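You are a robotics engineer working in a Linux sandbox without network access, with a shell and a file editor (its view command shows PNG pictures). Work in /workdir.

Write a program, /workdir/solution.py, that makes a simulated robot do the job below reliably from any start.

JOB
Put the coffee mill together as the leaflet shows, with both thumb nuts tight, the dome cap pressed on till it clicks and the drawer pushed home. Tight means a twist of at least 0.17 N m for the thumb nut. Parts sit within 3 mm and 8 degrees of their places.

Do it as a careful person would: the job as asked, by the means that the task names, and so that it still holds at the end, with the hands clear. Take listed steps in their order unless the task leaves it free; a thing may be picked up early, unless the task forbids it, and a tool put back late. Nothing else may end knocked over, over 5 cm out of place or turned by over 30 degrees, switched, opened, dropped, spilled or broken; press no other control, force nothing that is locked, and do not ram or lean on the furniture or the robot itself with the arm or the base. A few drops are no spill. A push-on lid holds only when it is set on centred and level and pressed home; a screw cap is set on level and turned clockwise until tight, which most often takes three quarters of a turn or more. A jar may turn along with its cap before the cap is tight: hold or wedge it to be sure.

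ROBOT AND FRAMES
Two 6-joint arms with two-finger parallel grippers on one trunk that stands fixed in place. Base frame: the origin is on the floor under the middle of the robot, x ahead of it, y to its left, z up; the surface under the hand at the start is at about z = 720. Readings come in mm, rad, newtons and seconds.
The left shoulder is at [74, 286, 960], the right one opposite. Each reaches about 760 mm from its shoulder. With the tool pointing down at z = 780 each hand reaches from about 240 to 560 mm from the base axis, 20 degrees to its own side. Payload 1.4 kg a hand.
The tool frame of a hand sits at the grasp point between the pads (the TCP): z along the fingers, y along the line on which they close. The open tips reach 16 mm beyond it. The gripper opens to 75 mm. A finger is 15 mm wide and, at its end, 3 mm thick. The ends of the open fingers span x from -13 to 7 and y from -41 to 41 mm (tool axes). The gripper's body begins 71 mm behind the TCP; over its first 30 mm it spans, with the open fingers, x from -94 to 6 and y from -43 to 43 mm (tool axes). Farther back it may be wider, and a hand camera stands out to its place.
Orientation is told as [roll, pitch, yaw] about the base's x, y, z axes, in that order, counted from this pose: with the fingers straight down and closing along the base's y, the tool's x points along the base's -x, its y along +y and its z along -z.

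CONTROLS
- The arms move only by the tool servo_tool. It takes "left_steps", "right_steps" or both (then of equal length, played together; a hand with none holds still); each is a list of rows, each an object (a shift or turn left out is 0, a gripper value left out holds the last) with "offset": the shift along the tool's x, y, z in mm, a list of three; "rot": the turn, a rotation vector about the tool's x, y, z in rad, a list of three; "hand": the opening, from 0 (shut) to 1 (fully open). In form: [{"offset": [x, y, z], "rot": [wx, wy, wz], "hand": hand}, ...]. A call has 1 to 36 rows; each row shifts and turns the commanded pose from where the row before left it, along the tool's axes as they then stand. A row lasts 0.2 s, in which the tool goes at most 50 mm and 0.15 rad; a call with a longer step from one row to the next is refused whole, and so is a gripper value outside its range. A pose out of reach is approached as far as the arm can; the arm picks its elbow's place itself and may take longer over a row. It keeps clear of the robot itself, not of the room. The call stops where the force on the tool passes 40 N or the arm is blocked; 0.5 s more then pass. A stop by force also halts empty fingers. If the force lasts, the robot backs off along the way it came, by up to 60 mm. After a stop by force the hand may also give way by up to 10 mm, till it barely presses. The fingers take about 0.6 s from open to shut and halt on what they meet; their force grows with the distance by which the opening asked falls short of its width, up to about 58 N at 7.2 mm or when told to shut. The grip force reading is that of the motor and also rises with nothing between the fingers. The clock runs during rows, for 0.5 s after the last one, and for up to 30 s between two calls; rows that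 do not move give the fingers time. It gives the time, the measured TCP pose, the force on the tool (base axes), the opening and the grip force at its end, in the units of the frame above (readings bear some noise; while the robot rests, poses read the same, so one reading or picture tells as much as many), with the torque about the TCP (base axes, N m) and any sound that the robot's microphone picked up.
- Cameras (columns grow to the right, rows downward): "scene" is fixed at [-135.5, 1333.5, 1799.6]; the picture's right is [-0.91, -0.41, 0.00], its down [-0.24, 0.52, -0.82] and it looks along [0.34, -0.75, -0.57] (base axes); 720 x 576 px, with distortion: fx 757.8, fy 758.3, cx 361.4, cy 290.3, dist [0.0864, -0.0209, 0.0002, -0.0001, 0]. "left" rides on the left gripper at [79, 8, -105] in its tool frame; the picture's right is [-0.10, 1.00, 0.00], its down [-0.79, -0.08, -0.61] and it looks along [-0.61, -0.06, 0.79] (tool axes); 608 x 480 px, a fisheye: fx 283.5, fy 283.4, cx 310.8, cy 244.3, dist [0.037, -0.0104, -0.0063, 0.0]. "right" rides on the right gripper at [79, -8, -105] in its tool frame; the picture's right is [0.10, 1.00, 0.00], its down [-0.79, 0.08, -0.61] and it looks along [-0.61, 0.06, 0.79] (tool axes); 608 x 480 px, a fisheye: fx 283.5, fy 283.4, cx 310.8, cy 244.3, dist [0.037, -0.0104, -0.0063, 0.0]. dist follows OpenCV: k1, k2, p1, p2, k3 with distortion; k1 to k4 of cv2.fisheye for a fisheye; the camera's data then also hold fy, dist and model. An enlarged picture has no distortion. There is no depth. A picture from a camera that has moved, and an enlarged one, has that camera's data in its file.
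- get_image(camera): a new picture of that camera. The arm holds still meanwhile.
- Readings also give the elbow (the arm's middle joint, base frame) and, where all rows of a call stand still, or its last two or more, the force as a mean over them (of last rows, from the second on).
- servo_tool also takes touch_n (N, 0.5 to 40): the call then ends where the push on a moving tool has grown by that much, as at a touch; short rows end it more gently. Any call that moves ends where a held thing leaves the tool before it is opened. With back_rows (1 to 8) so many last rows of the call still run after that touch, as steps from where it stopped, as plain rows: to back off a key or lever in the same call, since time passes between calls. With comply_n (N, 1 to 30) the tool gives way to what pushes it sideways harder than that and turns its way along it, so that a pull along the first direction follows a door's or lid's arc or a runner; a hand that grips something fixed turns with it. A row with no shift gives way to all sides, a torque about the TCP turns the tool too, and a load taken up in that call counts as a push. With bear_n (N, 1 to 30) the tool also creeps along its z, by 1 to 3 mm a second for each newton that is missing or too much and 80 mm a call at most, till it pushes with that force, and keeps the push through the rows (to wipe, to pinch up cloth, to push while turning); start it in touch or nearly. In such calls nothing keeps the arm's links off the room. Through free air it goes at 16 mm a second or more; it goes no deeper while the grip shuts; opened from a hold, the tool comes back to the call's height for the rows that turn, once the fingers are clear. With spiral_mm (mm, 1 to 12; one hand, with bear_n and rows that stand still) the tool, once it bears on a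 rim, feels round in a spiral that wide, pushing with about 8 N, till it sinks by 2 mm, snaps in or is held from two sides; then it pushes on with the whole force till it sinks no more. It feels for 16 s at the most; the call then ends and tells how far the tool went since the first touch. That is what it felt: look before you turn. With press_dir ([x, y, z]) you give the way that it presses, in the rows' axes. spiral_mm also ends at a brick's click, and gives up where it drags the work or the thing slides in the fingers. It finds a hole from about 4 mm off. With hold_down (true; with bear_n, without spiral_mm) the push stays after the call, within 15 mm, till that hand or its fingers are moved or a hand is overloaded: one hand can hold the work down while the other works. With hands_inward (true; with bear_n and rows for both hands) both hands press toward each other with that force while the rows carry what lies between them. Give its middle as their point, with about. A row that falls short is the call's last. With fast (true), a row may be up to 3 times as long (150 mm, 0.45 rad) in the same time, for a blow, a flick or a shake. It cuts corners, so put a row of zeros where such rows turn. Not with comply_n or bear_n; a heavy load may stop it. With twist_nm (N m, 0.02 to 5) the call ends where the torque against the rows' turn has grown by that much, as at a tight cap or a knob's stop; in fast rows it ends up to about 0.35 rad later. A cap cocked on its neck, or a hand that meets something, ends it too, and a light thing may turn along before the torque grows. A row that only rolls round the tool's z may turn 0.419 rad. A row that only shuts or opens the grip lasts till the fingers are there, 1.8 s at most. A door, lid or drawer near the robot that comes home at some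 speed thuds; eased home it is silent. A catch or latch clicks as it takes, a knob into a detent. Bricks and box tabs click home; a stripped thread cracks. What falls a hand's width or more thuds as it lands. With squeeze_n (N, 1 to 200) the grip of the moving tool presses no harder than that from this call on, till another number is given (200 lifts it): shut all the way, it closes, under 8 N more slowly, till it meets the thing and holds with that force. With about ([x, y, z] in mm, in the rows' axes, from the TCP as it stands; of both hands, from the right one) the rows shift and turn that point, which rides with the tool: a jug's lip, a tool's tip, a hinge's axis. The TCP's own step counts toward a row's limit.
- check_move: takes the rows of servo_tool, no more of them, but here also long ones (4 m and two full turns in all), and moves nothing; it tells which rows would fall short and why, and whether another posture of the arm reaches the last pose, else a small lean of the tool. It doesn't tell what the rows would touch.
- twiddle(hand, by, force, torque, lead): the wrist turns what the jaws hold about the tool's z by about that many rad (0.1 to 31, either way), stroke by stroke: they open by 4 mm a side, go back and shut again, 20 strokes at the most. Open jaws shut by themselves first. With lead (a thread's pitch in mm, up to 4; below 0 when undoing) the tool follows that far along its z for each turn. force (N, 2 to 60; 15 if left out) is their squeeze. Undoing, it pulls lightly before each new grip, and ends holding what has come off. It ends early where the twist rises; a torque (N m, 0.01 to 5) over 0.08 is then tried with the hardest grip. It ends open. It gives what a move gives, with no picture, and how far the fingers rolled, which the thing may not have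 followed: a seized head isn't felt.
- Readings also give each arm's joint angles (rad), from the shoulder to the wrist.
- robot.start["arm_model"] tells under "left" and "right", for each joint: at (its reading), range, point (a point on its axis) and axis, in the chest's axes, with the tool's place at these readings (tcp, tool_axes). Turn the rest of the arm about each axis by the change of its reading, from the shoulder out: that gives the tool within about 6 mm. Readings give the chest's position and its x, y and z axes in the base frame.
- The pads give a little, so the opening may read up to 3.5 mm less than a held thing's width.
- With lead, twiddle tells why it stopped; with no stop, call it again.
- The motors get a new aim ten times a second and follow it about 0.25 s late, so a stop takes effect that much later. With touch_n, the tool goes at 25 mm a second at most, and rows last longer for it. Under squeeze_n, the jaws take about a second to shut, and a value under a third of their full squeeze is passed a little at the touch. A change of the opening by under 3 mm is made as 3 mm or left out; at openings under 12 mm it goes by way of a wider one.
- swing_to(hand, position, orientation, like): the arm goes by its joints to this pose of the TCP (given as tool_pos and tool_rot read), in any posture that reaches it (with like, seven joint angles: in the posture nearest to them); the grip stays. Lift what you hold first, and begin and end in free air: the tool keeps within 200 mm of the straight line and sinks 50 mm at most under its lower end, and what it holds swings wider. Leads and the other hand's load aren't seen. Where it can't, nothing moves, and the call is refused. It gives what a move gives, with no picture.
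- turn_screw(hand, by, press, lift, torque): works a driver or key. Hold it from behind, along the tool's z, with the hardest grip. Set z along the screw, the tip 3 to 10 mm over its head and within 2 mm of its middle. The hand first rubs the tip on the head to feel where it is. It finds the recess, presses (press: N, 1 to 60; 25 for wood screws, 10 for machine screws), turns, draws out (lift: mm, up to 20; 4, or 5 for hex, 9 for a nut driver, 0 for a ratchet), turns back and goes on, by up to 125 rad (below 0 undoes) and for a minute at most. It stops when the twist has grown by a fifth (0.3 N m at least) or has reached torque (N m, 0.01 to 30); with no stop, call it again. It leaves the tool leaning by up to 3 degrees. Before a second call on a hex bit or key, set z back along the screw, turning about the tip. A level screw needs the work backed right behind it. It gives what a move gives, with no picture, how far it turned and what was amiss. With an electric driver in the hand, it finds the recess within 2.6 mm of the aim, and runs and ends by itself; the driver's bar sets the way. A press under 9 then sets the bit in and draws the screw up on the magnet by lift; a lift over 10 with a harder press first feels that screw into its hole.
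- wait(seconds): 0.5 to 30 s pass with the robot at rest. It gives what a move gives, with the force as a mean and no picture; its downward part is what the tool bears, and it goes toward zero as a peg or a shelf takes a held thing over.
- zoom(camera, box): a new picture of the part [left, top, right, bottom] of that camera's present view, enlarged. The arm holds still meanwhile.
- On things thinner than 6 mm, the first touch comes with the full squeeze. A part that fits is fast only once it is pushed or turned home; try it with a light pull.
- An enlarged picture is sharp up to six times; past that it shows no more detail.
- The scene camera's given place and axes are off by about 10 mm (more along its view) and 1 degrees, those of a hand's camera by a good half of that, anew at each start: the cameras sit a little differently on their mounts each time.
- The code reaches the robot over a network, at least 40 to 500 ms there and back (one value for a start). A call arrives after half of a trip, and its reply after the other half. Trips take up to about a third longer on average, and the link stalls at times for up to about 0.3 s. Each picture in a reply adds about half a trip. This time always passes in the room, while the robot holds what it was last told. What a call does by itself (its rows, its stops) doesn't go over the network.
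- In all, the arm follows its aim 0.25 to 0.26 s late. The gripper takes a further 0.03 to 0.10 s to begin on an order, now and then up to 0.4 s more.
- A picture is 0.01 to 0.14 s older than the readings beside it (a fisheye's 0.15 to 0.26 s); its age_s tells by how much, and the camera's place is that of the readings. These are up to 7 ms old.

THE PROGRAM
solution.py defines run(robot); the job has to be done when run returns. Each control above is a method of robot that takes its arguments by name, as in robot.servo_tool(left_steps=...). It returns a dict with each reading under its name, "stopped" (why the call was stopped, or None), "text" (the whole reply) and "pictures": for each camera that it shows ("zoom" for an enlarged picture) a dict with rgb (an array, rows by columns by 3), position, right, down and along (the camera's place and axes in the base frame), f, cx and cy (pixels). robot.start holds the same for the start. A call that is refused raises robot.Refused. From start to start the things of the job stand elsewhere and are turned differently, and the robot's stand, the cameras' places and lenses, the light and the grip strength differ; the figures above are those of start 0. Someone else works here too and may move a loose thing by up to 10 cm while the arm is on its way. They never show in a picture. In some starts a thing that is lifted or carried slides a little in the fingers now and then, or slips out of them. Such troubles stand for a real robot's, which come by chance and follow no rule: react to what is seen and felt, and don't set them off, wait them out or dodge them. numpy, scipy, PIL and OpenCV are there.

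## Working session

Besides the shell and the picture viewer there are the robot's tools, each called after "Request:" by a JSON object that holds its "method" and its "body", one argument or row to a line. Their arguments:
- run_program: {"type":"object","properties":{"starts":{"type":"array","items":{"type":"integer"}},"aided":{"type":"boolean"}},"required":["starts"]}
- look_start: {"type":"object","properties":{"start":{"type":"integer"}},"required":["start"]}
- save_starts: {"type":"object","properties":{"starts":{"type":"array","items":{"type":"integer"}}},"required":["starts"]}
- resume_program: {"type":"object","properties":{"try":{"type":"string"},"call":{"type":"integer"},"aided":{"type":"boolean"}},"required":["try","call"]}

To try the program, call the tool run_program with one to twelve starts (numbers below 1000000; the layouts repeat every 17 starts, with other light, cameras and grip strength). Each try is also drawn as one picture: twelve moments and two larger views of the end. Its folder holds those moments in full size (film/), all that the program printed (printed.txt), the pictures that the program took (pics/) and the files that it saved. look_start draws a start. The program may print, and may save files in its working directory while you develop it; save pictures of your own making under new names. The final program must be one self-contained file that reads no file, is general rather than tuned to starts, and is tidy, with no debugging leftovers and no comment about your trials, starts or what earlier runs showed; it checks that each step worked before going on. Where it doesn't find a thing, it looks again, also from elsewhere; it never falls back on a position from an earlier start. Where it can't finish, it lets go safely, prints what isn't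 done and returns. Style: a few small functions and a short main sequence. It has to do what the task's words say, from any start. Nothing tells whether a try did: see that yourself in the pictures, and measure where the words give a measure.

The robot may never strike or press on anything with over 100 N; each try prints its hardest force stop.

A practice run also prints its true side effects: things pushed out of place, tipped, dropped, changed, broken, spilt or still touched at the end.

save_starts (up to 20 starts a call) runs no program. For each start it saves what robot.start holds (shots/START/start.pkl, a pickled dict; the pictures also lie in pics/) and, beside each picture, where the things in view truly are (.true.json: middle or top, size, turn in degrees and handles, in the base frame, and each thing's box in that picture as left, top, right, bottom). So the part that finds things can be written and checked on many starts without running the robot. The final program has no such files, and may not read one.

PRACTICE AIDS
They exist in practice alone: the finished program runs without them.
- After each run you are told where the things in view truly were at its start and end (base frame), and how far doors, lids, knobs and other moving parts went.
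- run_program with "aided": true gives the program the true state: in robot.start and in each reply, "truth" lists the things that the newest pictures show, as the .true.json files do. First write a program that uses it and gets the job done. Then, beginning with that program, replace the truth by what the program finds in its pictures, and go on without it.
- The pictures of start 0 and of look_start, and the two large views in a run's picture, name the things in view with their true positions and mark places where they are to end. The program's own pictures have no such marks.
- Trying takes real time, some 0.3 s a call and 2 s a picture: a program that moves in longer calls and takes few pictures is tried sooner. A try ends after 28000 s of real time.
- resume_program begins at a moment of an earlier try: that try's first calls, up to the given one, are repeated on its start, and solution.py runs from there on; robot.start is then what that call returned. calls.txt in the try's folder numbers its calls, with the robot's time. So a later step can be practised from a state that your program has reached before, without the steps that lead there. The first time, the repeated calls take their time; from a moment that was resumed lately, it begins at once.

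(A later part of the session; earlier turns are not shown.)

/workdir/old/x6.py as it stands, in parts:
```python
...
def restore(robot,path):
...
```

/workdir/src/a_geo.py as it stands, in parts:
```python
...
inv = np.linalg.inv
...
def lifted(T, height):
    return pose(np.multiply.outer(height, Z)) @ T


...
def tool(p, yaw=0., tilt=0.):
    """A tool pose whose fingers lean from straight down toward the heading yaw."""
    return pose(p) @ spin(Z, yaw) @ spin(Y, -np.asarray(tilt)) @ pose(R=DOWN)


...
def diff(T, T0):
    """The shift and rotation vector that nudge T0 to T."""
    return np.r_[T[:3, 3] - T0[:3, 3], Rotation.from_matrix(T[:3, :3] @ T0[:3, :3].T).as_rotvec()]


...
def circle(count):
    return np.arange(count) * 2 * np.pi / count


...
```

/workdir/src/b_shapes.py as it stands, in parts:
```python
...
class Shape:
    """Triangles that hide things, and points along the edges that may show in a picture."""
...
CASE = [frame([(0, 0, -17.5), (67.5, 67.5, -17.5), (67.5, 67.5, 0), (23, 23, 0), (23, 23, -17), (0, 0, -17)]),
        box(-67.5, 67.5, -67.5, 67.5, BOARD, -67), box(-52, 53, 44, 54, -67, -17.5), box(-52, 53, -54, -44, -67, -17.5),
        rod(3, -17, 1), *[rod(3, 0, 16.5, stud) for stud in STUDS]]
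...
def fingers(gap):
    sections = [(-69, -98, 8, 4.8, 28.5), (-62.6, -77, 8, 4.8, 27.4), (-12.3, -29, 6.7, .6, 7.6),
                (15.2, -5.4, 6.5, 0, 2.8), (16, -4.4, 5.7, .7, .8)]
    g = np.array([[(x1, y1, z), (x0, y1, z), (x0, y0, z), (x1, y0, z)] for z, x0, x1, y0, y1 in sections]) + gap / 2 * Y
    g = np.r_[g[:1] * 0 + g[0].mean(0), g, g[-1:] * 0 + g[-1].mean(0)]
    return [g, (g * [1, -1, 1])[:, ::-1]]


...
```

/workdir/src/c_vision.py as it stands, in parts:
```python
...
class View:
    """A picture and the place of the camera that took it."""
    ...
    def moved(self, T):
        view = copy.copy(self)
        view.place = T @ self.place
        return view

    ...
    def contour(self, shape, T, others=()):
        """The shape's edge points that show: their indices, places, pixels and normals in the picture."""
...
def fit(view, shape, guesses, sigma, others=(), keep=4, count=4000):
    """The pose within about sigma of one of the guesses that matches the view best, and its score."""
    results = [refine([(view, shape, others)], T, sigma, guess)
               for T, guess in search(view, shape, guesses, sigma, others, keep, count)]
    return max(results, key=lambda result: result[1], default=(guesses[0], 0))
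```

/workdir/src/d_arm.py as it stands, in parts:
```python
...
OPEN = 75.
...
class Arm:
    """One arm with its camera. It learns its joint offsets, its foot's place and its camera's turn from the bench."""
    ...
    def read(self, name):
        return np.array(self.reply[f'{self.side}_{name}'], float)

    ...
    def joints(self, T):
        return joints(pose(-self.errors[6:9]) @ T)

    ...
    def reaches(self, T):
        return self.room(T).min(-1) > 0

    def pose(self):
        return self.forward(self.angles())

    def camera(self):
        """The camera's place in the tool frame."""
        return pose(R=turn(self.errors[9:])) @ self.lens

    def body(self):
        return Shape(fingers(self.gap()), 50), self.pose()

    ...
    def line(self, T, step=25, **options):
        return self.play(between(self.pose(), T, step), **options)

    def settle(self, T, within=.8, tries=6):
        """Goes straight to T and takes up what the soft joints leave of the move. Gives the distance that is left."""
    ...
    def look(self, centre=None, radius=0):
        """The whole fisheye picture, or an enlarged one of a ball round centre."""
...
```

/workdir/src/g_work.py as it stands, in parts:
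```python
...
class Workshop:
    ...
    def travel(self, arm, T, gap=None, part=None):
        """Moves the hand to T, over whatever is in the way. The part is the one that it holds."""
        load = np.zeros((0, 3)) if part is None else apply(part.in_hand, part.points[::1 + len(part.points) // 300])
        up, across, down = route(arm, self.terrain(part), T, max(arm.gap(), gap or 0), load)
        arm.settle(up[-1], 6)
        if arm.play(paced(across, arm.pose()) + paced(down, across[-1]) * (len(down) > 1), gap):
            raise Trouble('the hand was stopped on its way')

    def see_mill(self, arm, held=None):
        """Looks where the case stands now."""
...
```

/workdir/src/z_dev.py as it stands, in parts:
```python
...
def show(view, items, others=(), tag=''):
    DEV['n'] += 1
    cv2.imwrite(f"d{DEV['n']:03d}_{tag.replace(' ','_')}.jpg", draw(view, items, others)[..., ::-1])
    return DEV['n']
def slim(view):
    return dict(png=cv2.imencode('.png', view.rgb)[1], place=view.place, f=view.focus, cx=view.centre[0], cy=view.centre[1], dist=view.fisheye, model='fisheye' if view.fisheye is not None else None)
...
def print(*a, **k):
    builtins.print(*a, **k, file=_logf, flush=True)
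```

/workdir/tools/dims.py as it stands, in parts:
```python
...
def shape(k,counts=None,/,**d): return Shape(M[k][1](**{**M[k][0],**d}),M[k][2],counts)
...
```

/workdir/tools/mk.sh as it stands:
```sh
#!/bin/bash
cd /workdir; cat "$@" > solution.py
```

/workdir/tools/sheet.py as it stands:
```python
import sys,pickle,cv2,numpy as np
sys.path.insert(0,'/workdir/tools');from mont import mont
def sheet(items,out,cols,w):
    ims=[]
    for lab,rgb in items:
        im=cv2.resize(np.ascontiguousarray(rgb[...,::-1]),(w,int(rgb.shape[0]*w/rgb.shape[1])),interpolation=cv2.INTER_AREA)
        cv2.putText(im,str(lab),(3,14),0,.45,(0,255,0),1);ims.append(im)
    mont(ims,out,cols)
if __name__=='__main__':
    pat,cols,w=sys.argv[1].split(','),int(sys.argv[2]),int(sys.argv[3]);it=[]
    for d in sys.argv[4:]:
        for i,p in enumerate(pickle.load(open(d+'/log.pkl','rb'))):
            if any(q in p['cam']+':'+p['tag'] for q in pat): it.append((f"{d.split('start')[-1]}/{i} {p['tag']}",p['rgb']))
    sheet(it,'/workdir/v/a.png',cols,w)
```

View /workdir/v/a.png

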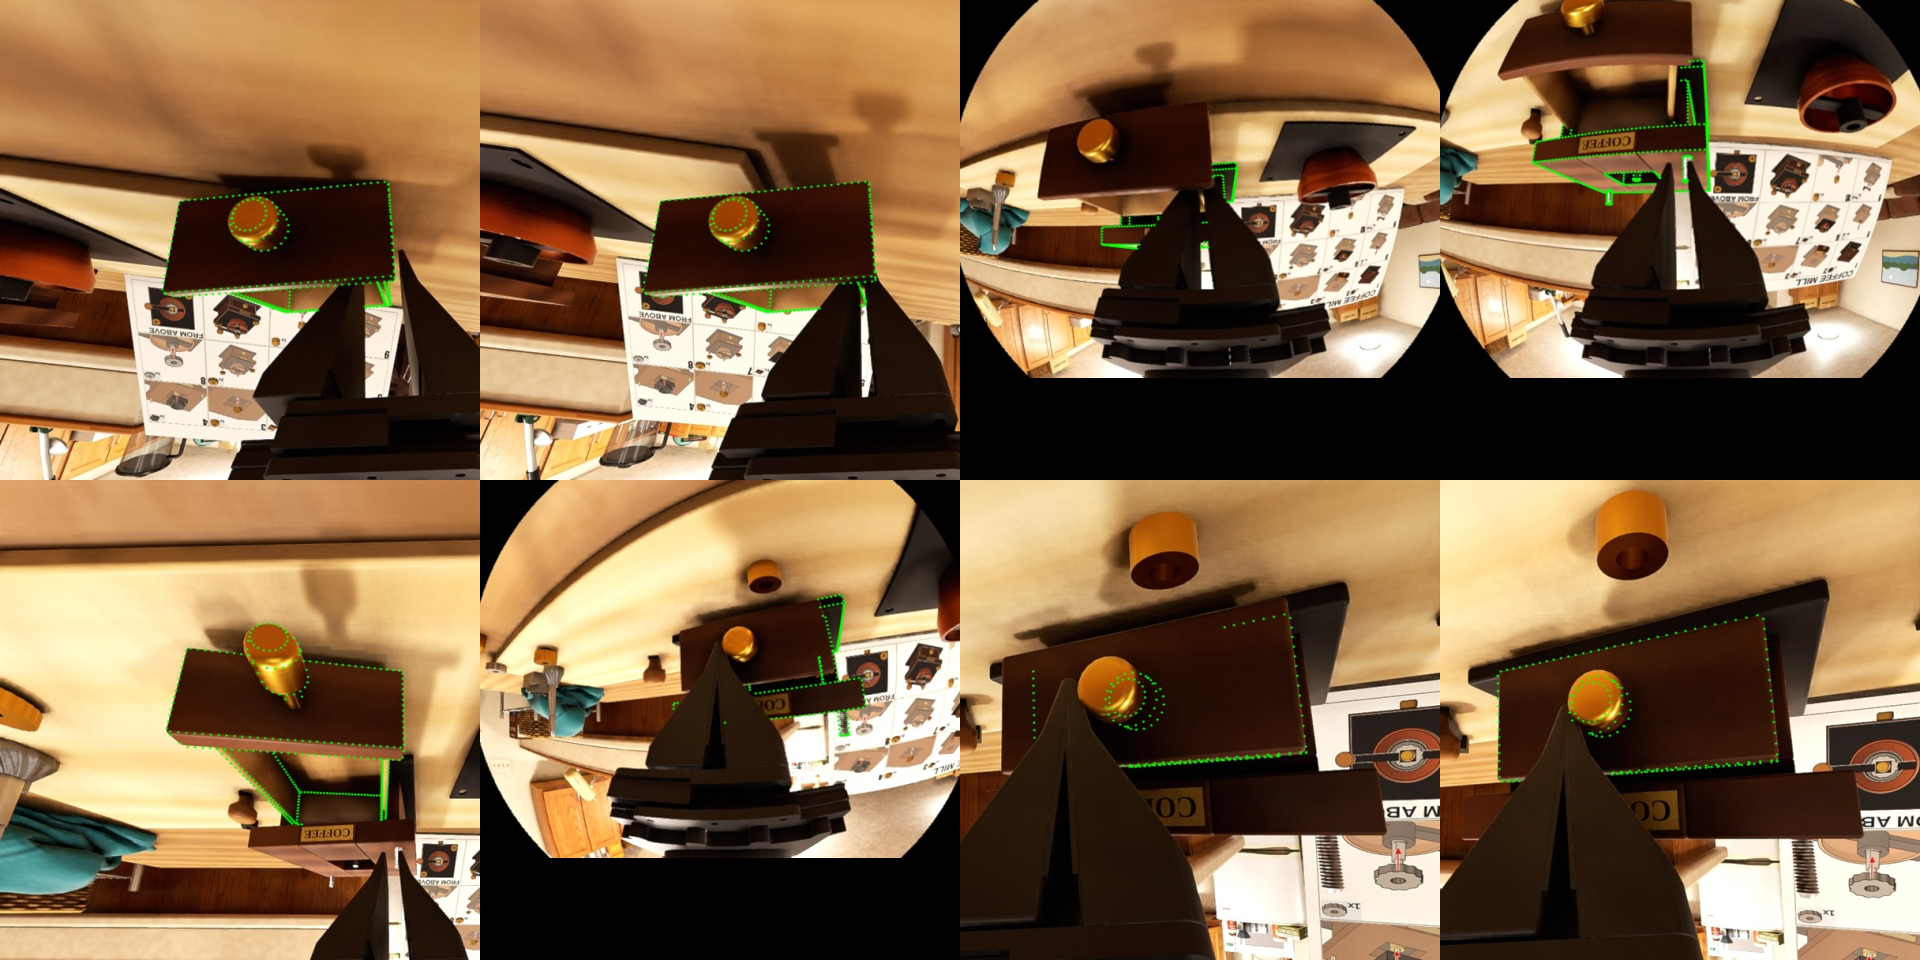

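```bash
cd /workdir; ls runs/005_start0 runs/005_start0/pics | head -70; ls runs/011_start12/pics | head -40; ls pics
```

```text
runs/005_start0:
calls.txt
film
film.png
log.pkl
pics
printed.txt
solution.py

runs/005_start0/pics:
000_left.json
000_left.png
000_right.json
000_right.png
000_scene.json
000_scene.png
004_scene.json
004_scene.png
005_left.json
005_left.png
006_right.json
006_right.png
007_zoom.json
007_zoom.png
008_zoom.json
008_zoom.png
009_zoom.json
009_zoom.png
010_zoom.json
010_zoom.png
011_zoom.json
011_zoom.png
012_zoom.json
012_zoom.png
013_zoom.json
013_zoom.png
014_zoom.json
014_zoom.png
015_zoom.json
015_zoom.png
016_zoom.json
016_zoom.png
017_zoom.json
017_zoom.png
021_zoom.json
021_zoom.png
022_right.json
022_right.png
025_zoom.json
025_zoom.png
029_zoom.json
029_zoom.png
031_right.json
031_right.png
034_zoom.json
034_zoom.png
038_zoom.json
038_zoom.png
039_right.json
039_right.png
042_zoom.json
042_zoom.png
046_zoom.json
046_zoom.png
047_right.json
047_right.png
050_zoom.json
050_zoom.png
054_zoom.json
054_zoom.png
000_left.json
000_left.png
000_right.json
000_right.png
000_scene.json
000_scene.png
006_zoom.json
006_zoom.png
009_zoom.json
009_zoom.png
010_right.json
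010_right.png
012_right.json
012_right.png
015_right.json
015_right.png
017_right.json
017_right.png
020_right.json
020_right.png
025_zoom.json
025_zoom.png
027_zoom.json
027_zoom.png
028_left.json
028_left.png
031_left.json
031_left.png
033_left.json
033_left.png
036_left.json
036_left.png
038_left.json
038_left.png
041_zoom.json
041_zoom.png
043_zoom.json
043_zoom.png
050_zoom.json
050_zoom.png
```

```bash
cd /workdir; cat > tools/gam.py <<'EOF'
import sys,cv2,numpy as np
# gam.py OUT gamma cols width file[:x0,y0,x1,y1] ...  (rotated upright, brightened)
out,g,cols,w=sys.argv[1],float(sys.argv[2]),int(sys.argv[3]),int(sys.argv[4]);ims=[]
for a in sys.argv[5:]:
    f,_,b=a.partition(':');im=cv2.imread(f)
    if b: x0,y0,x1,y1=map(int,b.split(','));im=im[y0:y1,x0:x1]
    im=(255*(im/255.)**g).astype(np.uint8)[::-1,::-1];im=cv2.resize(im,(w,int(w*im.shape[0]/im.shape[1])),interpolation=cv2.INTER_CUBIC);ims.append(im)
h=max(i.shape[0] for i in ims);S=np.zeros((h*-(-len(ims)//cols),w*cols,3),np.uint8)
for k,i in enumerate(ims): S[k//cols*h:k//cols*h+i.shape[0],k%cols*w:k%cols*w+w]=i
cv2.imwrite(out,S)
EOF
python3 tools/gam.py v/a.png .45 2 800 runs/011_start12/pics/015_right.png runs/011_start12/pics/033_left.png runs/011_start12/pics/038_left.png runs/011_start12/d010_drawer_released.jpg
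```

```text
(no output)
```

View /workdir/v/a.png

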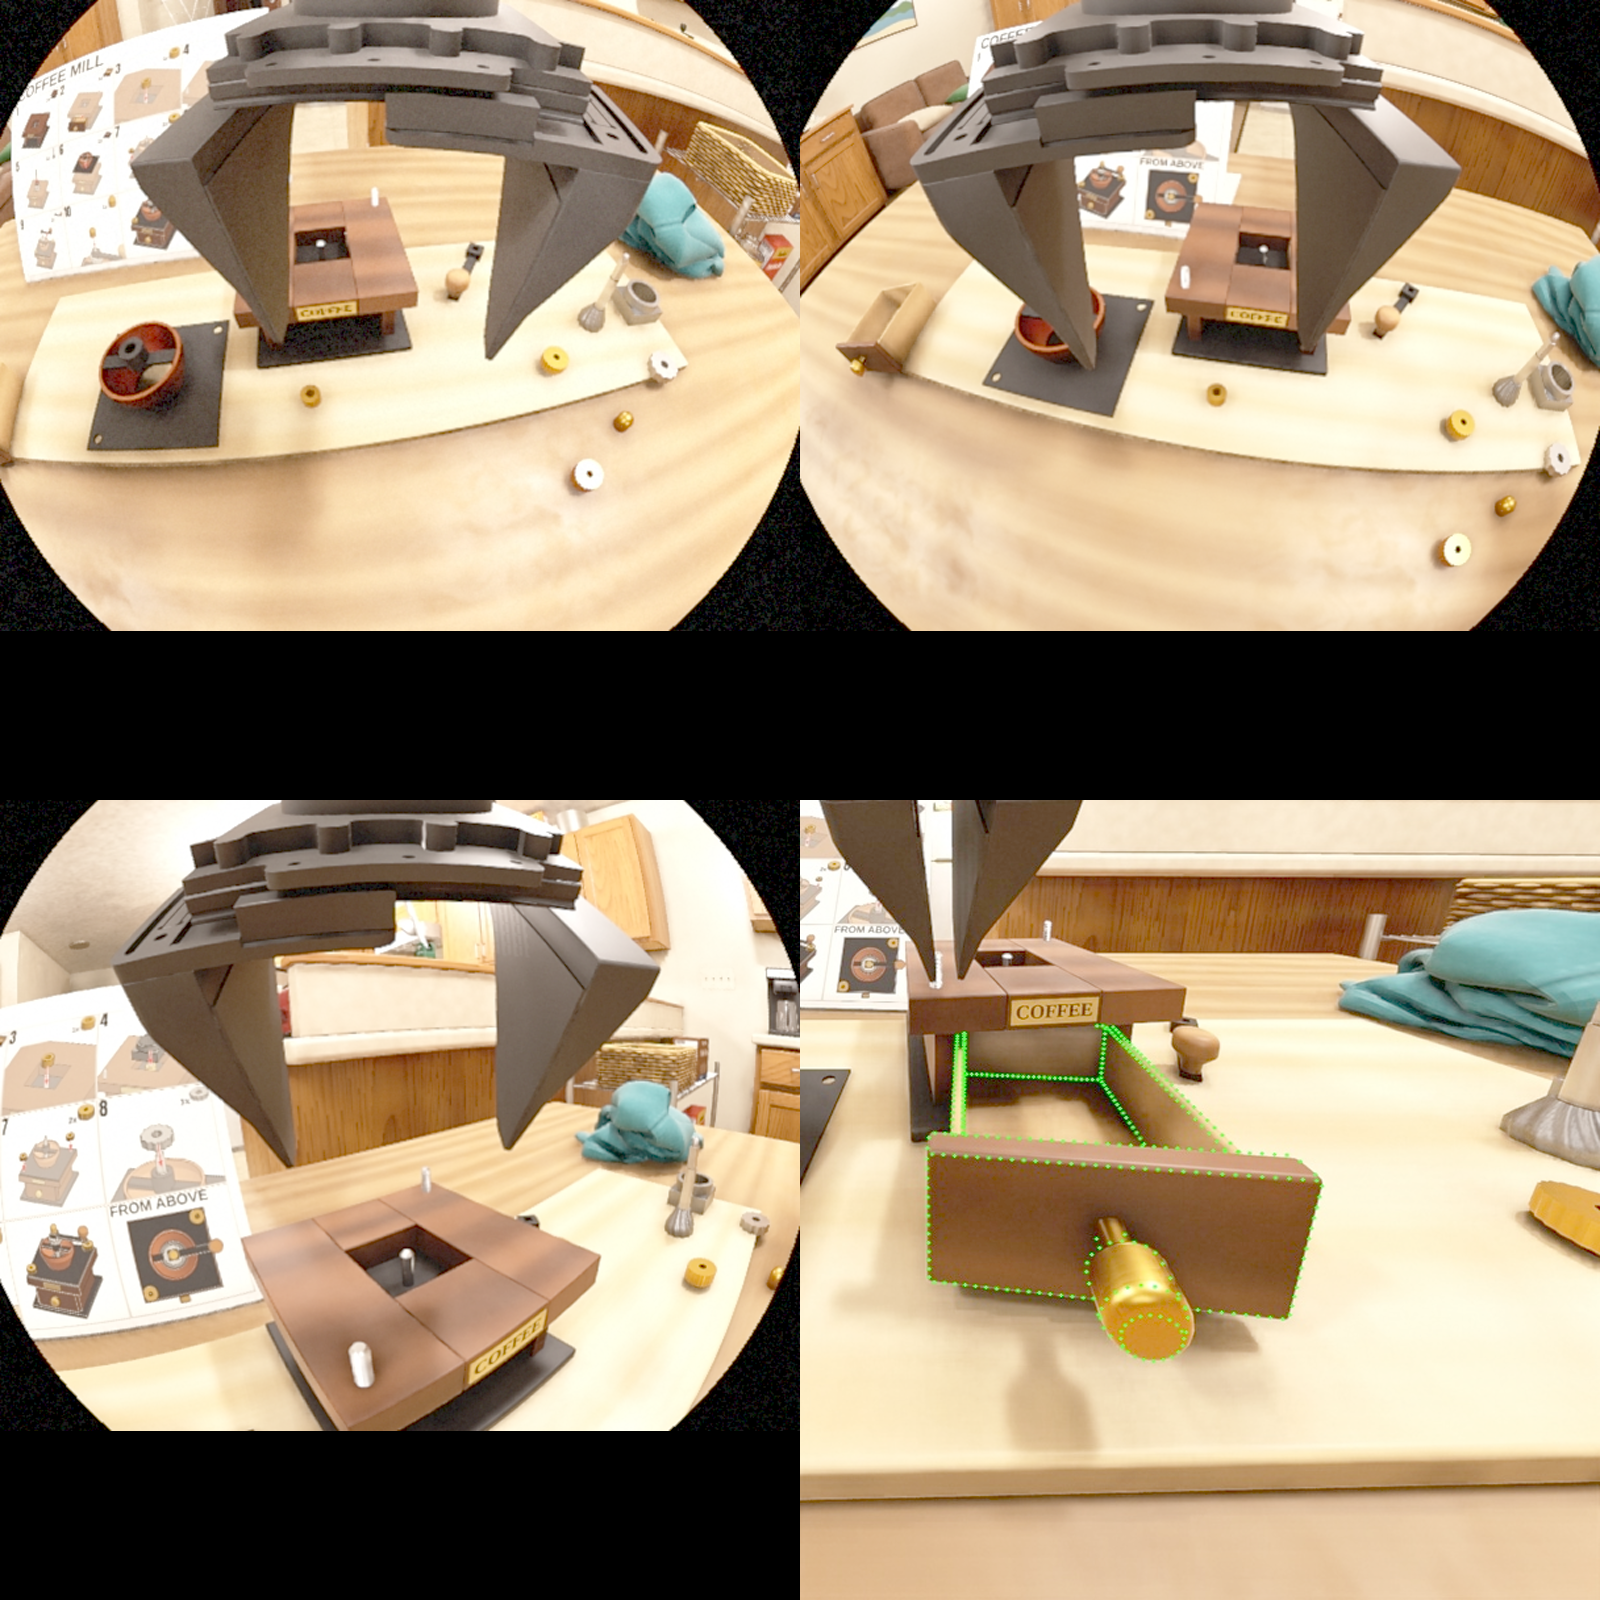

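```bash
cd /workdir; cat > /tmp/m.py <<'EOF'
def run(robot):
    shop=restore(robot,'/workdir/runs/011_start5/cp_cal.pkl');arm=shop.left;log=[]
    for p,yaw,tilt in(([-95,0,-10],0,.85),([-95,0,-30],0,.95),([-95,25,-30],-.3,.9),([-95,-25,-30],.2,.9)):
        T=tool(p,yaw,tilt);print(arm.reaches(T));shop.travel(arm,lifted(T,20),OPEN);arm.settle(T,2)
        shop.see_mill(arm);v=arm.look(np.array([-52,0,-40.]),75);show(v,[(shop.mill,shop.case)],[arm.body()],'front');log.append((slim(v),shop.case))
    pickle.dump(log,open('log.pkl','wb'))
EOF
tools/mk.sh src/[a-g]_*.py src/z_dev.py old/x6.py /tmp/m.py; sed -n 29,33p runs/011_start5/calls.txt
```

```text
29 53.4 s get_image
30 56.6 s servo_tool
31 56.9 s get_image
32 61.7 s servo_tool
33 62.0 s zoom
```

Request:
{"method": "resume_program", "body": {
  "try": "011_start5",
  "call": 31,
  "aided": true
}}

```text
start 5: the program crashed; ended at 75 s after 11 calls; force stops 0; side effects: none; picture: runs/012_start5/film.png
truly, at the start (base frame, mm): brass bush middle [389.0, -94.0, 725.0], turned -6.0 degrees; ring burr middle [646.0, -291.0, 746.0], turned -40.0 degrees; burr spindle middle [575.0, -205.0, 777.0], turned -174.0 degrees; bean hopper middle [515.0, 98.0, 758.0], turned -90.0 degrees; notched collar middle [484.0, -349.0, 736.0], turned -157.0 degrees; mill crank middle [468.0, -266.0, 747.0], turned -90.0 degrees; grounds drawer middle [513.0, 284.0, 754.0], turned -42.0 degrees; thumb nut middle [514.0, -168.0, 739.0], turned -40.0 degrees; thumb nut middle [405.0, -257.0, 727.0], turned -135.0 degrees; dome cap middle [404.0, -325.0, 728.0], turned -156.0 degrees; coffee mill case middle [585.0, -65.0, 777.0], turned -90.0 degrees; mill board middle [550.0, -65.0, 726.0], turned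 -90.0 degrees
truly, at the end (base frame, mm): brass bush middle [389.0, -94.0, 725.0], turned -6.0 degrees; ring burr middle [646.0, -291.0, 746.0], turned -40.0 degrees; burr spindle middle [575.0, -205.0, 777.0], turned -174.0 degrees; bean hopper middle [515.0, 98.0, 758.0], turned -90.0 degrees; notched collar middle [484.0, -349.0, 736.0], turned -157.0 degrees; mill crank middle [468.0, -266.0, 747.0], turned -90.0 degrees; grounds drawer middle [513.0, 284.0, 754.0], turned -42.0 degrees; thumb nut middle [514.0, -168.0, 739.0], turned -40.0 degrees; thumb nut middle [405.0, -257.0, 727.0], turned -135.0 degrees; dome cap middle [404.0, -325.0, 728.0], turned -156.0 degrees; mill board middle [550.0, -65.0, 726.0], turned -90.0 degrees; coffee mill case middle [585.0, -65.0, 777.0], turned -90.0 degrees; coffee mill leaflet middle [815.0, 146.0, 853.0], turned -80.0 degrees; teal gym shorts middle [659.0, -574.0, 754.0], its own corners (two of the hem, then the upper outer ends) [[613.0, -564.0, 721.0], [622.0, -693.0, 721.0], [726.0, -693.0, 725.0], [752.0, -544.0, 722.0]], the middle of its top edge [679.0, -650.0, 721.0], 18% lying open
Traceback (most recent call last):
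  File "solution.py", line 922, in run
    shop.see_mill(arm);v=arm.look(np.array([-52,0,-40.]),75);show(v,[(shop.mill,shop.case)],[arm.body()],'front');log.append((slim(v),shop.case))
    ~~~~~~~~~~~~~^^^^^
  File "solution.py", line 764, in see_mill
    raise Trouble('the case is not where it was')
<run_path>.Trouble: the case is not where it was
```

```bash
cd /workdir; cat runs/012_start5/log.txt; ls runs/012_start5 runs/012_start5/pics; python3 tools/gam.py v/a.png .4 2 800 runs/012_start5/d001* runs/012_start5/d002* runs/012_start5/d003* runs/012_start5/pics/*zoom.png
```

```text
True
 d1 mill score 0.62 [-0.49  1.36  3.3  -0.32 -0.2   0.31]
True
 d3 mill score 0.49 [-1.67  1.44  3.89 -0.36 -0.81  0.51]
runs/012_start5:
calls.txt
d001_mill.jpg
d002_front.jpg
d003_mill.jpg
film
film.png
log.txt
pics
printed.txt
solution.py

runs/012_start5/pics:
040_left.json
040_left.png
045_left.json
045_left.png
046_zoom.json
046_zoom.png
054_left.json
054_left.png
```

View /workdir/v/a.png

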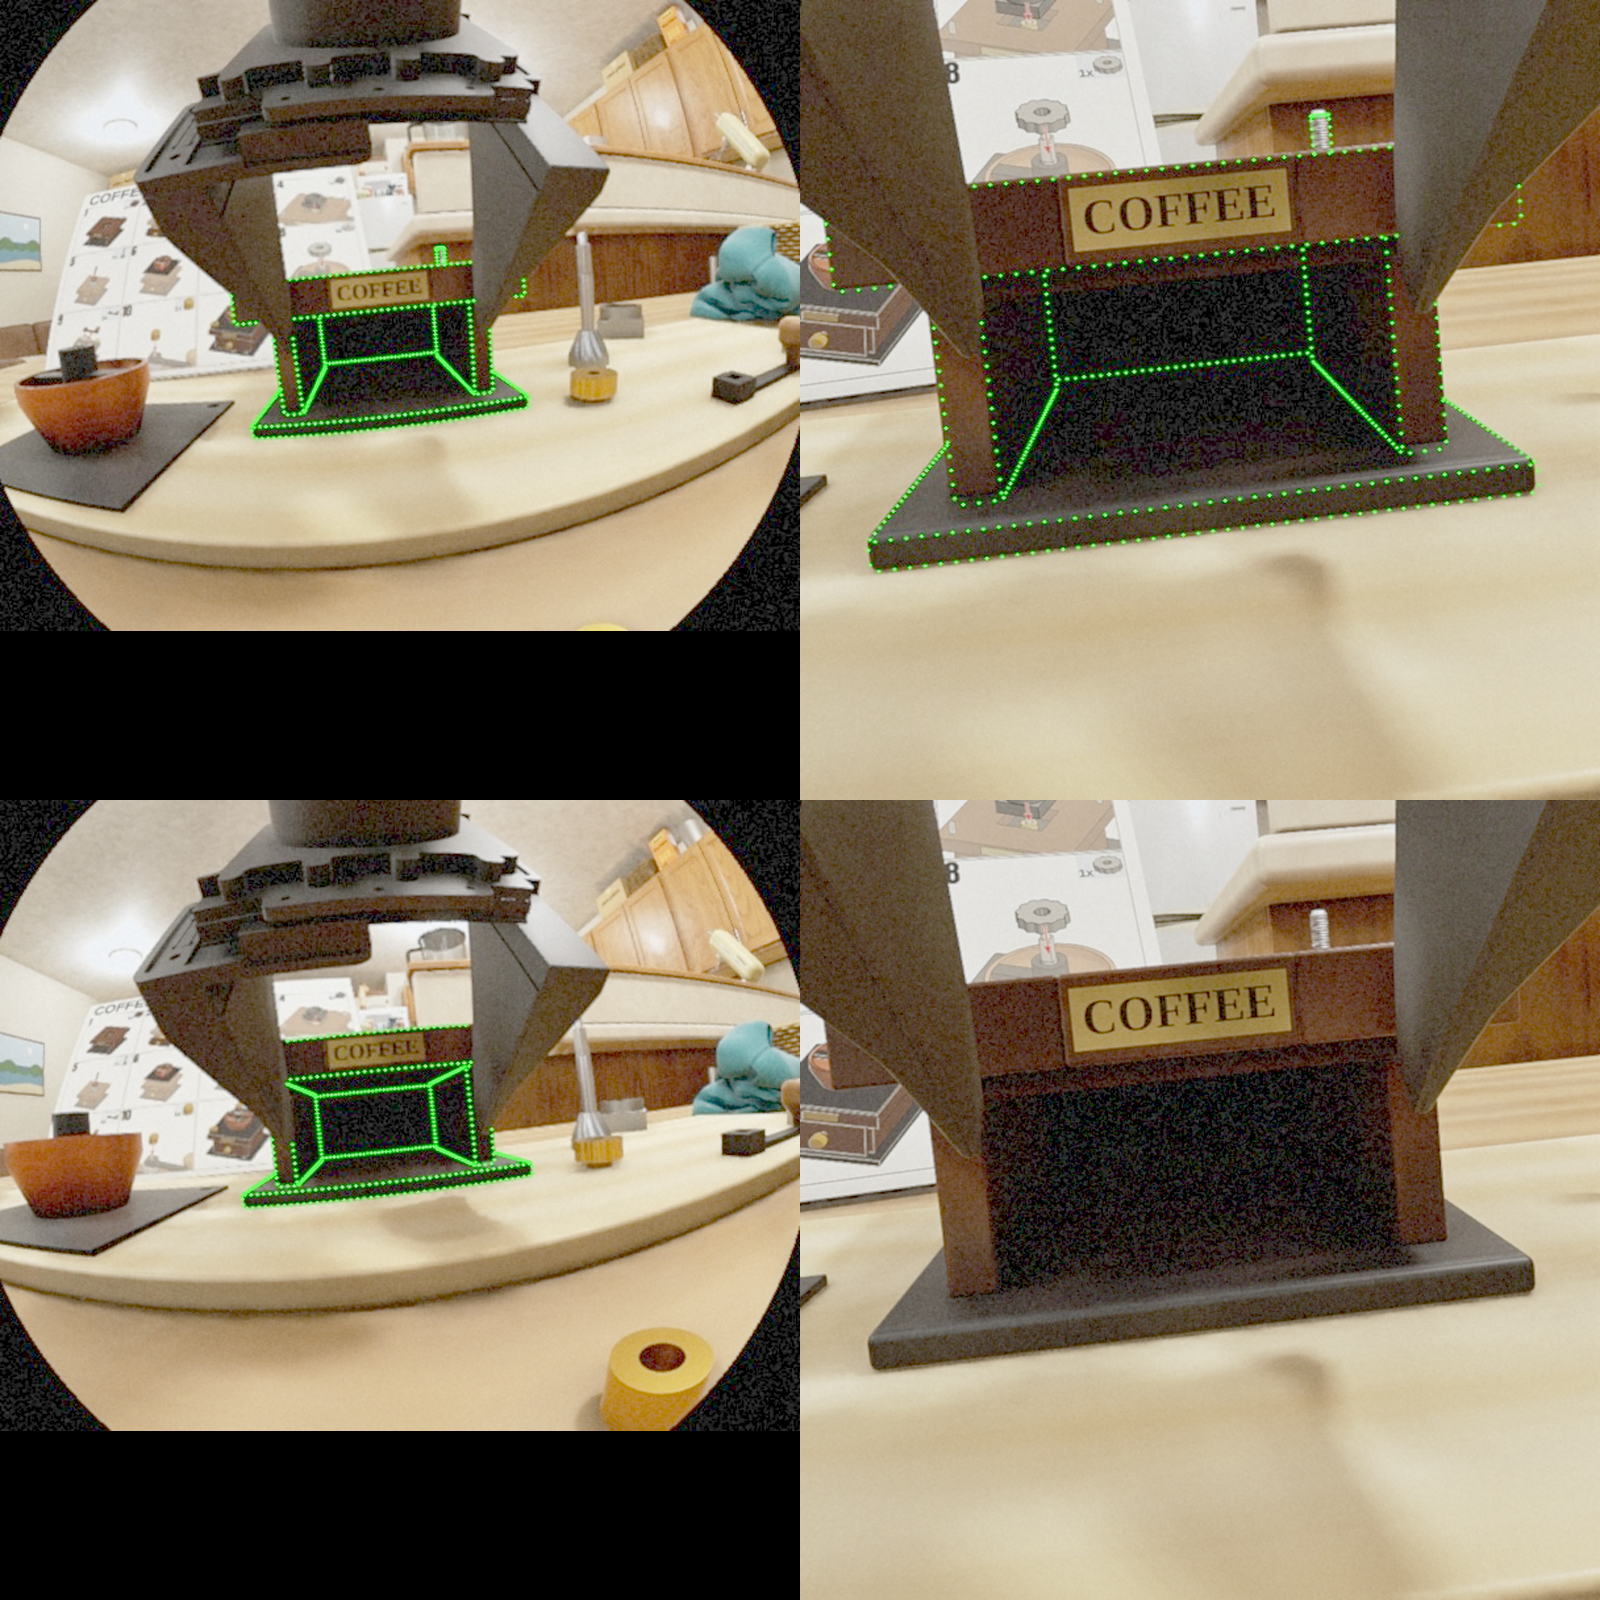

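```bash
cd /workdir; cat > tools/lib.py <<'EOF'
import glob,json,pickle,sys,os,time
for f in sorted(glob.glob('/workdir/src/[a-y]_*.py')): exec(open(f).read())
np.set_printoptions(precision=2,suppress=True,linewidth=170)
DEG=np.array([1,1,1,57.3,57.3,57.3])
def load_pic(png):
    d=json.load(open(png[:-4]+'.json'));d['rgb']=cv2.imread(png)[...,::-1].copy();return d
def unslim(d): return View(dict(d,rgb=cv2.imdecode(d['png'],1)),d['place'])
def draw(view, items, others=(),gamma=1):
    im = (255*(view.rgb/255.)**gamma).astype(np.uint8).copy()
    for shape, T in items:
        for u in view.contour(shape, T, others)[2]:
            cv2.circle(im, tuple(np.round(u * 16).astype(int)), 12, (0, 255, 0), -1, cv2.LINE_AA, 4)
    return im
def sheet(ims,out,cols,w,flip=True):
    ims=[cv2.resize(i[::-1,::-1] if flip else i,(w,int(w*i.shape[0]/i.shape[1])),interpolation=cv2.INTER_AREA if w<i.shape[1] else cv2.INTER_CUBIC) for i in ims]
    h=max(i.shape[0] for i in ims);S=np.zeros((h*-(-len(ims)//cols),w*cols,3),np.uint8)
    for k,i in enumerate(ims): S[k//cols*h:k//cols*h+i.shape[0],k%cols*w:k%cols*w+w]=i
    cv2.imwrite(out,S[...,::-1])
def arm_from(cp,side):
    d=pickle.load(open(cp,'rb'))[0]
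    class Fake: start=pickle.load(open('/workdir/shots/0/start.pkl','rb'))
    a=Arm(Fake,side);lens0=a.lens;a.__dict__.update(d['arms'][side=='right']);return a
EOF
cat runs/012_start5/pics/046_zoom.json | head -c 600; cat > /tmp/k.py <<'EOF'
exec(open('/workdir/tools/lib.py').read())
a=arm_from('/workdir/runs/011_start5/cp_cal.pkl','left')
p=load_pic('/workdir/runs/012_start5/pics/046_zoom.png')
place=tool([-95,0,10-20],0,.85)@a.camera()
v=View(p,place);S=Shape(CASE,2);oth=[(Shape(fingers(75),50),tool([-95,0,-10],0,.85))]
T,s=fit(v,S,[np.eye(4)],(4,4,4,.02,.02,.02),oth);print(s,diff(T,np.eye(4))*DEG)
v=v.moved(inv(T))
def hit(u,axis,val):
    u=607-np.array(u)*608/800;d=v.place[:3,:3]@np.r_[(u-v.centre)/v.focus,1];e=v.place[:3,3];return e+d*(val-e[axis])/d[axis]
for n,u in dict(lintL=(185,298),lintR=(585,260),inL=(197,492),inR=(598,445),outL=(148,497),outR=(647,441),topL=(185,276),baseL=(70,538),baseR=(733,458),botL=(72,569),botR=(735,490)).items():
    print(n,[hit(u,0,x) for x in((-52,-49) if n[0] in 'lio' else (-67.5,))],hit(u,2,-67) if n[0] in'io' else '')
EOF
python3 /tmp/k.py
```

```text
{"position": [362.1, -50.6, 804.6], "right": [0.1055, 0.9896, 0.0978], "down": [0.0851, -0.107, 0.9907], "along": [0.9908, -0.0962, -0.0954], "f": 639.3, "cx": 298.8, "cy": 413.9, "age_s": 0.248}0.5512867584860233 [-1.37  1.15  5.09 -0.38 -0.35  0.29]
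lintL [array([-52.  ,  41.91, -23.5 ]), array([-49.  ,  42.52, -23.82])] 
lintR [array([-52.  , -43.47, -24.15]), array([-49.  , -44.31, -24.48])] 
inL [array([-52.  ,  44.17, -65.11]), array([-49.  ,  44.82, -66.13])] [-46.46  45.36 -67.  ]
inR [array([-52.  , -43.13, -65.07]), array([-49.  , -43.96, -66.09])] [-46.32 -44.7  -67.  ]
outL [array([-52.  ,  54.47, -64.96]), array([-49.  ,  55.29, -65.98])] [-45.99  56.12 -67.  ]
outR [array([-52.  , -54.13, -65.45]), array([-49.  , -55.14, -66.48])] [-47.48 -55.66 -67.  ]
topL [array([-67.5 ,  38.29, -17.66])] 
baseL [array([-67.5 ,  65.88, -65.96])] 
baseR [array([-67.5 , -66.36, -65.73])] 
botL [array([-67.5 ,  66.27, -72.14])] 
botR [array([-67.5 , -66.34, -72.42])] 
```

```bash
cd /workdir; python3 - <<'EOF'
import json,glob
seen={}
for f in glob.glob('shots/*/pics/*.true.json'):
    d=json.load(open(f))
    for t in (d if isinstance(d,list) else d.get('things',[])):
        if 'size' in t and t.get('tilt',0)<1: seen.setdefault(t['name'],set()).add(tuple(t['size']))
for k,v in seen.items(): print(k,v)
print(d if isinstance(d,dict) and 0 else str(d)[:600])
EOF
sed -n 1,60p tools/dims.py | cut -c1-220
```

```text
brass bush {(16.0, 16.0, 10.0)}
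burr spindle {(30.0, 30.0, 90.0)}
bean hopper {(130.0, 130.0, 53.0)}
notched collar {(34.0, 34.0, 9.0)}
thumb nut {(25.0, 25.0, 14.0)}
dome cap {(16.0, 16.0, 17.0)}
mill board {(710.0, 220.0, 12.0)}
coffee mill case {(135.0, 135.0, 91.0)}
ring burr {(44.0, 44.0, 28.0)}
mill crank {(94.0, 24.0, 31.0)}
grounds drawer {(96.0, 118.0, 44.0)}
{'time_s': 0.0, 'things': [{'name': 'brass bush', 'centre': [407.0, 49.0, 737.0], 'size': [16.0, 16.0, 10.0], 'yaw': 86.0, 'tilt': 0, 'foot_top_z': [732.0, 742.0], 'box': [245, 177, 256, 190]}, {'name': 'ring burr', 'centre': [533.0, -280.0, 746.0], 'size': [44.0, 44.0, 28.0], 'yaw': 29.0, 'tilt': 0, 'foot_top_z': [732.0, 760.0], 'box': [109, 251, 136, 278]}, {'name': 'burr spindle', 'centre': [352.0, -196.0, 765.0], 'size': [30.0, 30.0, 90.0], 'yaw': 103.0, 'tilt': 0, 'foot_top_z': [720.0, 810.0], 'box': [88, 168, 124, 204]}, {'name': 'bean hopper', 'centre': [465.0, 198.0, 758.0], 'size': [1
import sys,json,os
sys.path.insert(0,'/workdir/tools')
exec(open('/workdir/src/base.py').read());exec(open('/workdir/src/v0.py').read())
from sheet import sheet
RY=rv([0,-np.pi/2,0])
M={}
M['bush']=(dict(r=8,ri=3.5,h=10),lambda r,ri,h:[lathe([(ri,0),(r,0),(r,h),(ri,h),(ri,0)])],1.,['r'])
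M['nut']=(dict(r=12,ri=3.2,h=14,b=4),lambda r,ri,h,b:[lathe([(ri,0),(8,0),(8,b),(r,b),(r,h),(ri,h),(ri,0)])],1.,['h'])
M['collar']=(dict(r=16,ri=5,h=9,d=.06),lambda r,ri,h,d:[lathe([(ri,0),(r,0),(r,h),(ri,h),(ri,0)],sides=72,flutes=12,depth=d)],1.,['r'])
M['cap']=(dict(r=8,h1=10,r2=7,h2=13.5,r3=4,h=17),lambda r,h1,r2,h2,r3,h:[lathe([(0,0),(r,0),(r,h1),(r2,h2),(r3,h-.6),(0,h)])],1.,['r','h2'])
M['burr']=(dict(a=22,h1=18,r=21,ri=16.5,h=28),lambda a,h1,r,ri,h:[frame([(11,11,0),(a,a,0),(a,a,h1),(a-.1,a-.1,h1)]),lathe([(a-.5,h1),(r,h1),(r,h),(ri,h),(ri,0)]),*[box(-a+.1,a-.1,min(k*17,k*21.9),max(k*17,k*21.9),.1,h1-
M['spindle']=(dict(r0=14.2,h0=4,r1=6.5,h1=24,r=4.6,h2=62,a=3.2,h3=82,rp=3,h=90),lambda r0,h0,r1,h1,r,h2,a,h3,rp,h:[lathe([(0,0),(r0,0),(r0,h0),(r1,h1),(r,h1),(r,h2),(0,h2)]),box(-a,a,-a,a,h2,h3),lathe([(rp,h3),(rp,h-2.5)
M['crank']=(dict(a=9,ai=3.7,h=10,w=6,t=4,l=80,k=73,r=12,h1=20,h2=25,hk=31,rn=5,hn=11),lambda a,ai,h,w,t,l,k,r,h1,h2,hk,rn,hn:[frame([(ai,ai,0),(a,a,0),(a,a,h),(ai,ai,h),(ai,ai,0)]),box(a,l,-w,w,0,t),lathe([(rn*.9,t),(rn,
M['hopper']=(dict(a=65,t=3,r0=24,r1=33,h1=24,r=37,h=40,ri=34.5,rh=10,rhi=5.2,hh=53,hb=38,w=6,s=56,rs=4),lambda a,t,r0,r1,h1,r,h,ri,rh,rhi,hh,hb,w,s,rs:[box(-a,a,-a,a,0,t),lathe([(r0,t),(r1,h1),(r,h),(ri,h),(r0-2,t)]),lat
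M['drawer']=(dict(w=42,l=88,h=40,t=4,W=48,T=7,H=44,z0=1,rk=9,k0=8,k1=20,zk=22),lambda w,l,h,t,W,T,H,z0,rk,k0,k1,zk:[frame([(0,0,z0),(l/2,w,z0),(l/2,w,h),(l/2-t,w-t,h),(l/2-t,w-t,4),(0,0,4)],(l/2,0,0)),box(-T,0,-W,W,0,H),
M['case']=(dict(a=65,t=20,p=23,d=18,s=56,rs=3,hs=17,b=67.5,z0=74,z1=68,wx0=50,wx1=50,wy=52,wi=44,hp=-2,rp=3),lambda a,t,p,d,s,rs,hs,b,z0,z1,wx0,wx1,wy,wi,hp,rp:[frame([(0,0,-t),(a,a,-t),(a,a,0),(p,p,0),(p,p,-d),(0,0,-d)]
if os.path.exists('/workdir/tools/dims.json'):
    for k,v in json.load(open('/workdir/tools/dims.json')).items(): M[k][0].update({a:b for a,b in v.items() if a in M[k][0]})
def shape(k,counts=None,/,**d): return Shape(M[k][1](**{**M[k][0],**d}),M[k][2],counts)
def data(k,runs):
    for d in runs:
        for j,p in enumerate(pickle.load(open(d+'/log.pkl','rb'))):
            if p['tag'].split()[-1]!=k: continue
            ts=[t for t in p['seen'].values() if t['name']==p['tag']];H,W=p['rgb'].shape[:2]
            t=min(ts,key=lambda t:np.linalg.norm(project(p,np.array(t['centre']))[0]-[W/2,H/2]))
            yield f"{d.split('start')[-1]}/{j}",p,t
def init(k,p,t):
    s=shape(k);V=s.tris.reshape(-1,3);c=(V.min(0)+V.max(0))/2;y=np.radians(t['yaw']+(0 if k=='crank' else 90))
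    Ts=[]
    for tl in [np.zeros(3)] if t['tilt']<2 else [np.radians(t['tilt'])*np.array([np.cos(a),np.sin(a),0]) for a in np.arange(12)*np.pi/6]:
        for dy in ([0] if k!='collar' else [0,.13,.26,.39]):
            R=rv(tl)@rv([0,0,y+dy]);Ts.append(pose(t['centre']-R@c,R))
    return fit(p,s,Ts,(12,12,8,.05,.05,.05),count=20000,keep=6)
def bundle(k,obs,rounds=4):
    d=M[k][0];free=[a for a in d if a not in M[k][3]]
    for rd in range(rounds):
        s=shape(k);alt=[shape(k,s.counts,**{a:d[a]+.01}) for a in free];A=np.eye(len(free))*.3;B=np.zeros(len(free))
        for o in obs:
            p=o[1];o[2],o[3]=refine(p,s,o[2],reaches=(12,6,4) if rd<2 else (5,4))
            if o[3]<.75*np.median([q[3] for q in obs]): continue
            reach=max(4,9-2*rd);i,P,u,n,off,g=observe(p,s,o[2],reach);y,w=pick(off,g,np.zeros(len(i)),reach*.5);w=w*s.w[i]
            J=jac(p,P,u,n,o[2][:3,3]);K=np.stack([((project(p,apply(o[2],a.P[i]))-u)*n).sum(1)/.01 for a in alt],1)
            G=np.linalg.solve(J.T*w@J+np.eye(6)*1e-3,J.T*w);K=K-J@(G@K);y=y-J@(G@y)
            A+=K.T*w@K;B+=K.T*w@y
        for a,v in zip(free,np.linalg.solve(A,B)): d[a]=float(d[a]+v)
    print(k,{a:round(v,2) for a,v in d.items()})
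if __name__=='__main__':
    import glob
    runs=sorted(glob.glob('/workdir/runs/005_*'));out=[]
    for k in sys.argv[2:]:
        obs=[[lab,p,*init(k,p,t),t] for lab,p,t in data(k,runs)]
        if sys.argv[1]!='0':
            bundle(k,obs,int(sys.argv[1]))
            json.dump({a:m[0] for a,m in M.items()},open('/workdir/tools/dims.json','w'))
        s=shape(k);V=s.tris.reshape(-1,3);print(' size',np.ptp(V,axis=0).round(1),obs[0][4]['size'],' scores',' '.join(f'{o[3]:.2f}' for o in obs))
        pickle.dump([(o[0],o[2],o[3],o[4]) for o in obs],open(f'/tmp/obs_{k}.pkl','wb'))
        n=12//len(sys.argv[2:])
        out+=[(f'{o[0]} {o[3]:.2f}',draw(o[1],[(s,o[2])])) for o in obs[::-1][::max(1,len(obs)//n)][:n]]
    sheet(out,'/workdir/v/a.png',4,480)
```

```bash
cd /workdir; cat > /tmp/k.py <<'EOF'
exec(open('/workdir/tools/lib.py').read())
foot=np.array([60,-300,960.]);im=np.full((700,1500,3),255,np.uint8)
for s,col in((1,(0,0,255)),(6,(255,0,0))):
    L=[l for l in pickle.load(open(f'/workdir/runs/010_start{s}/log.pkl','rb')) if l['tag'] in('far','near')]
    q=np.degrees([joints(pose(-foot)@l['raw']) for l in L]);qa=np.degrees([joints(pose(-foot)@l['aim']) for l in L])
    x=qa[1:]-q[:-1];y=qa[1:]-q[1:]
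    for j in range(6):
        o=np.array([250+500*(j%3),175+350*(j//3)])
        cv2.line(im,(o[0]-240,o[1]),(o[0]+240,o[1]),(0,0,0));cv2.line(im,(o[0],o[1]-160),(o[0],o[1]+160),(0,0,0));cv2.line(im,(o[0]-60,o[1]+150),(o[0]+60,o[1]-150),(180,180,180))
        for a,b in zip(x[:,j],y[:,j]): cv2.circle(im,(int(o[0]+60*np.clip(a,-3.9,3.9)),int(o[1]-150*b)),3,col,-1)
cv2.imwrite('/workdir/v/a.png',im)
EOF
python3 /tmp/k.py
```

```text
(no output)
```

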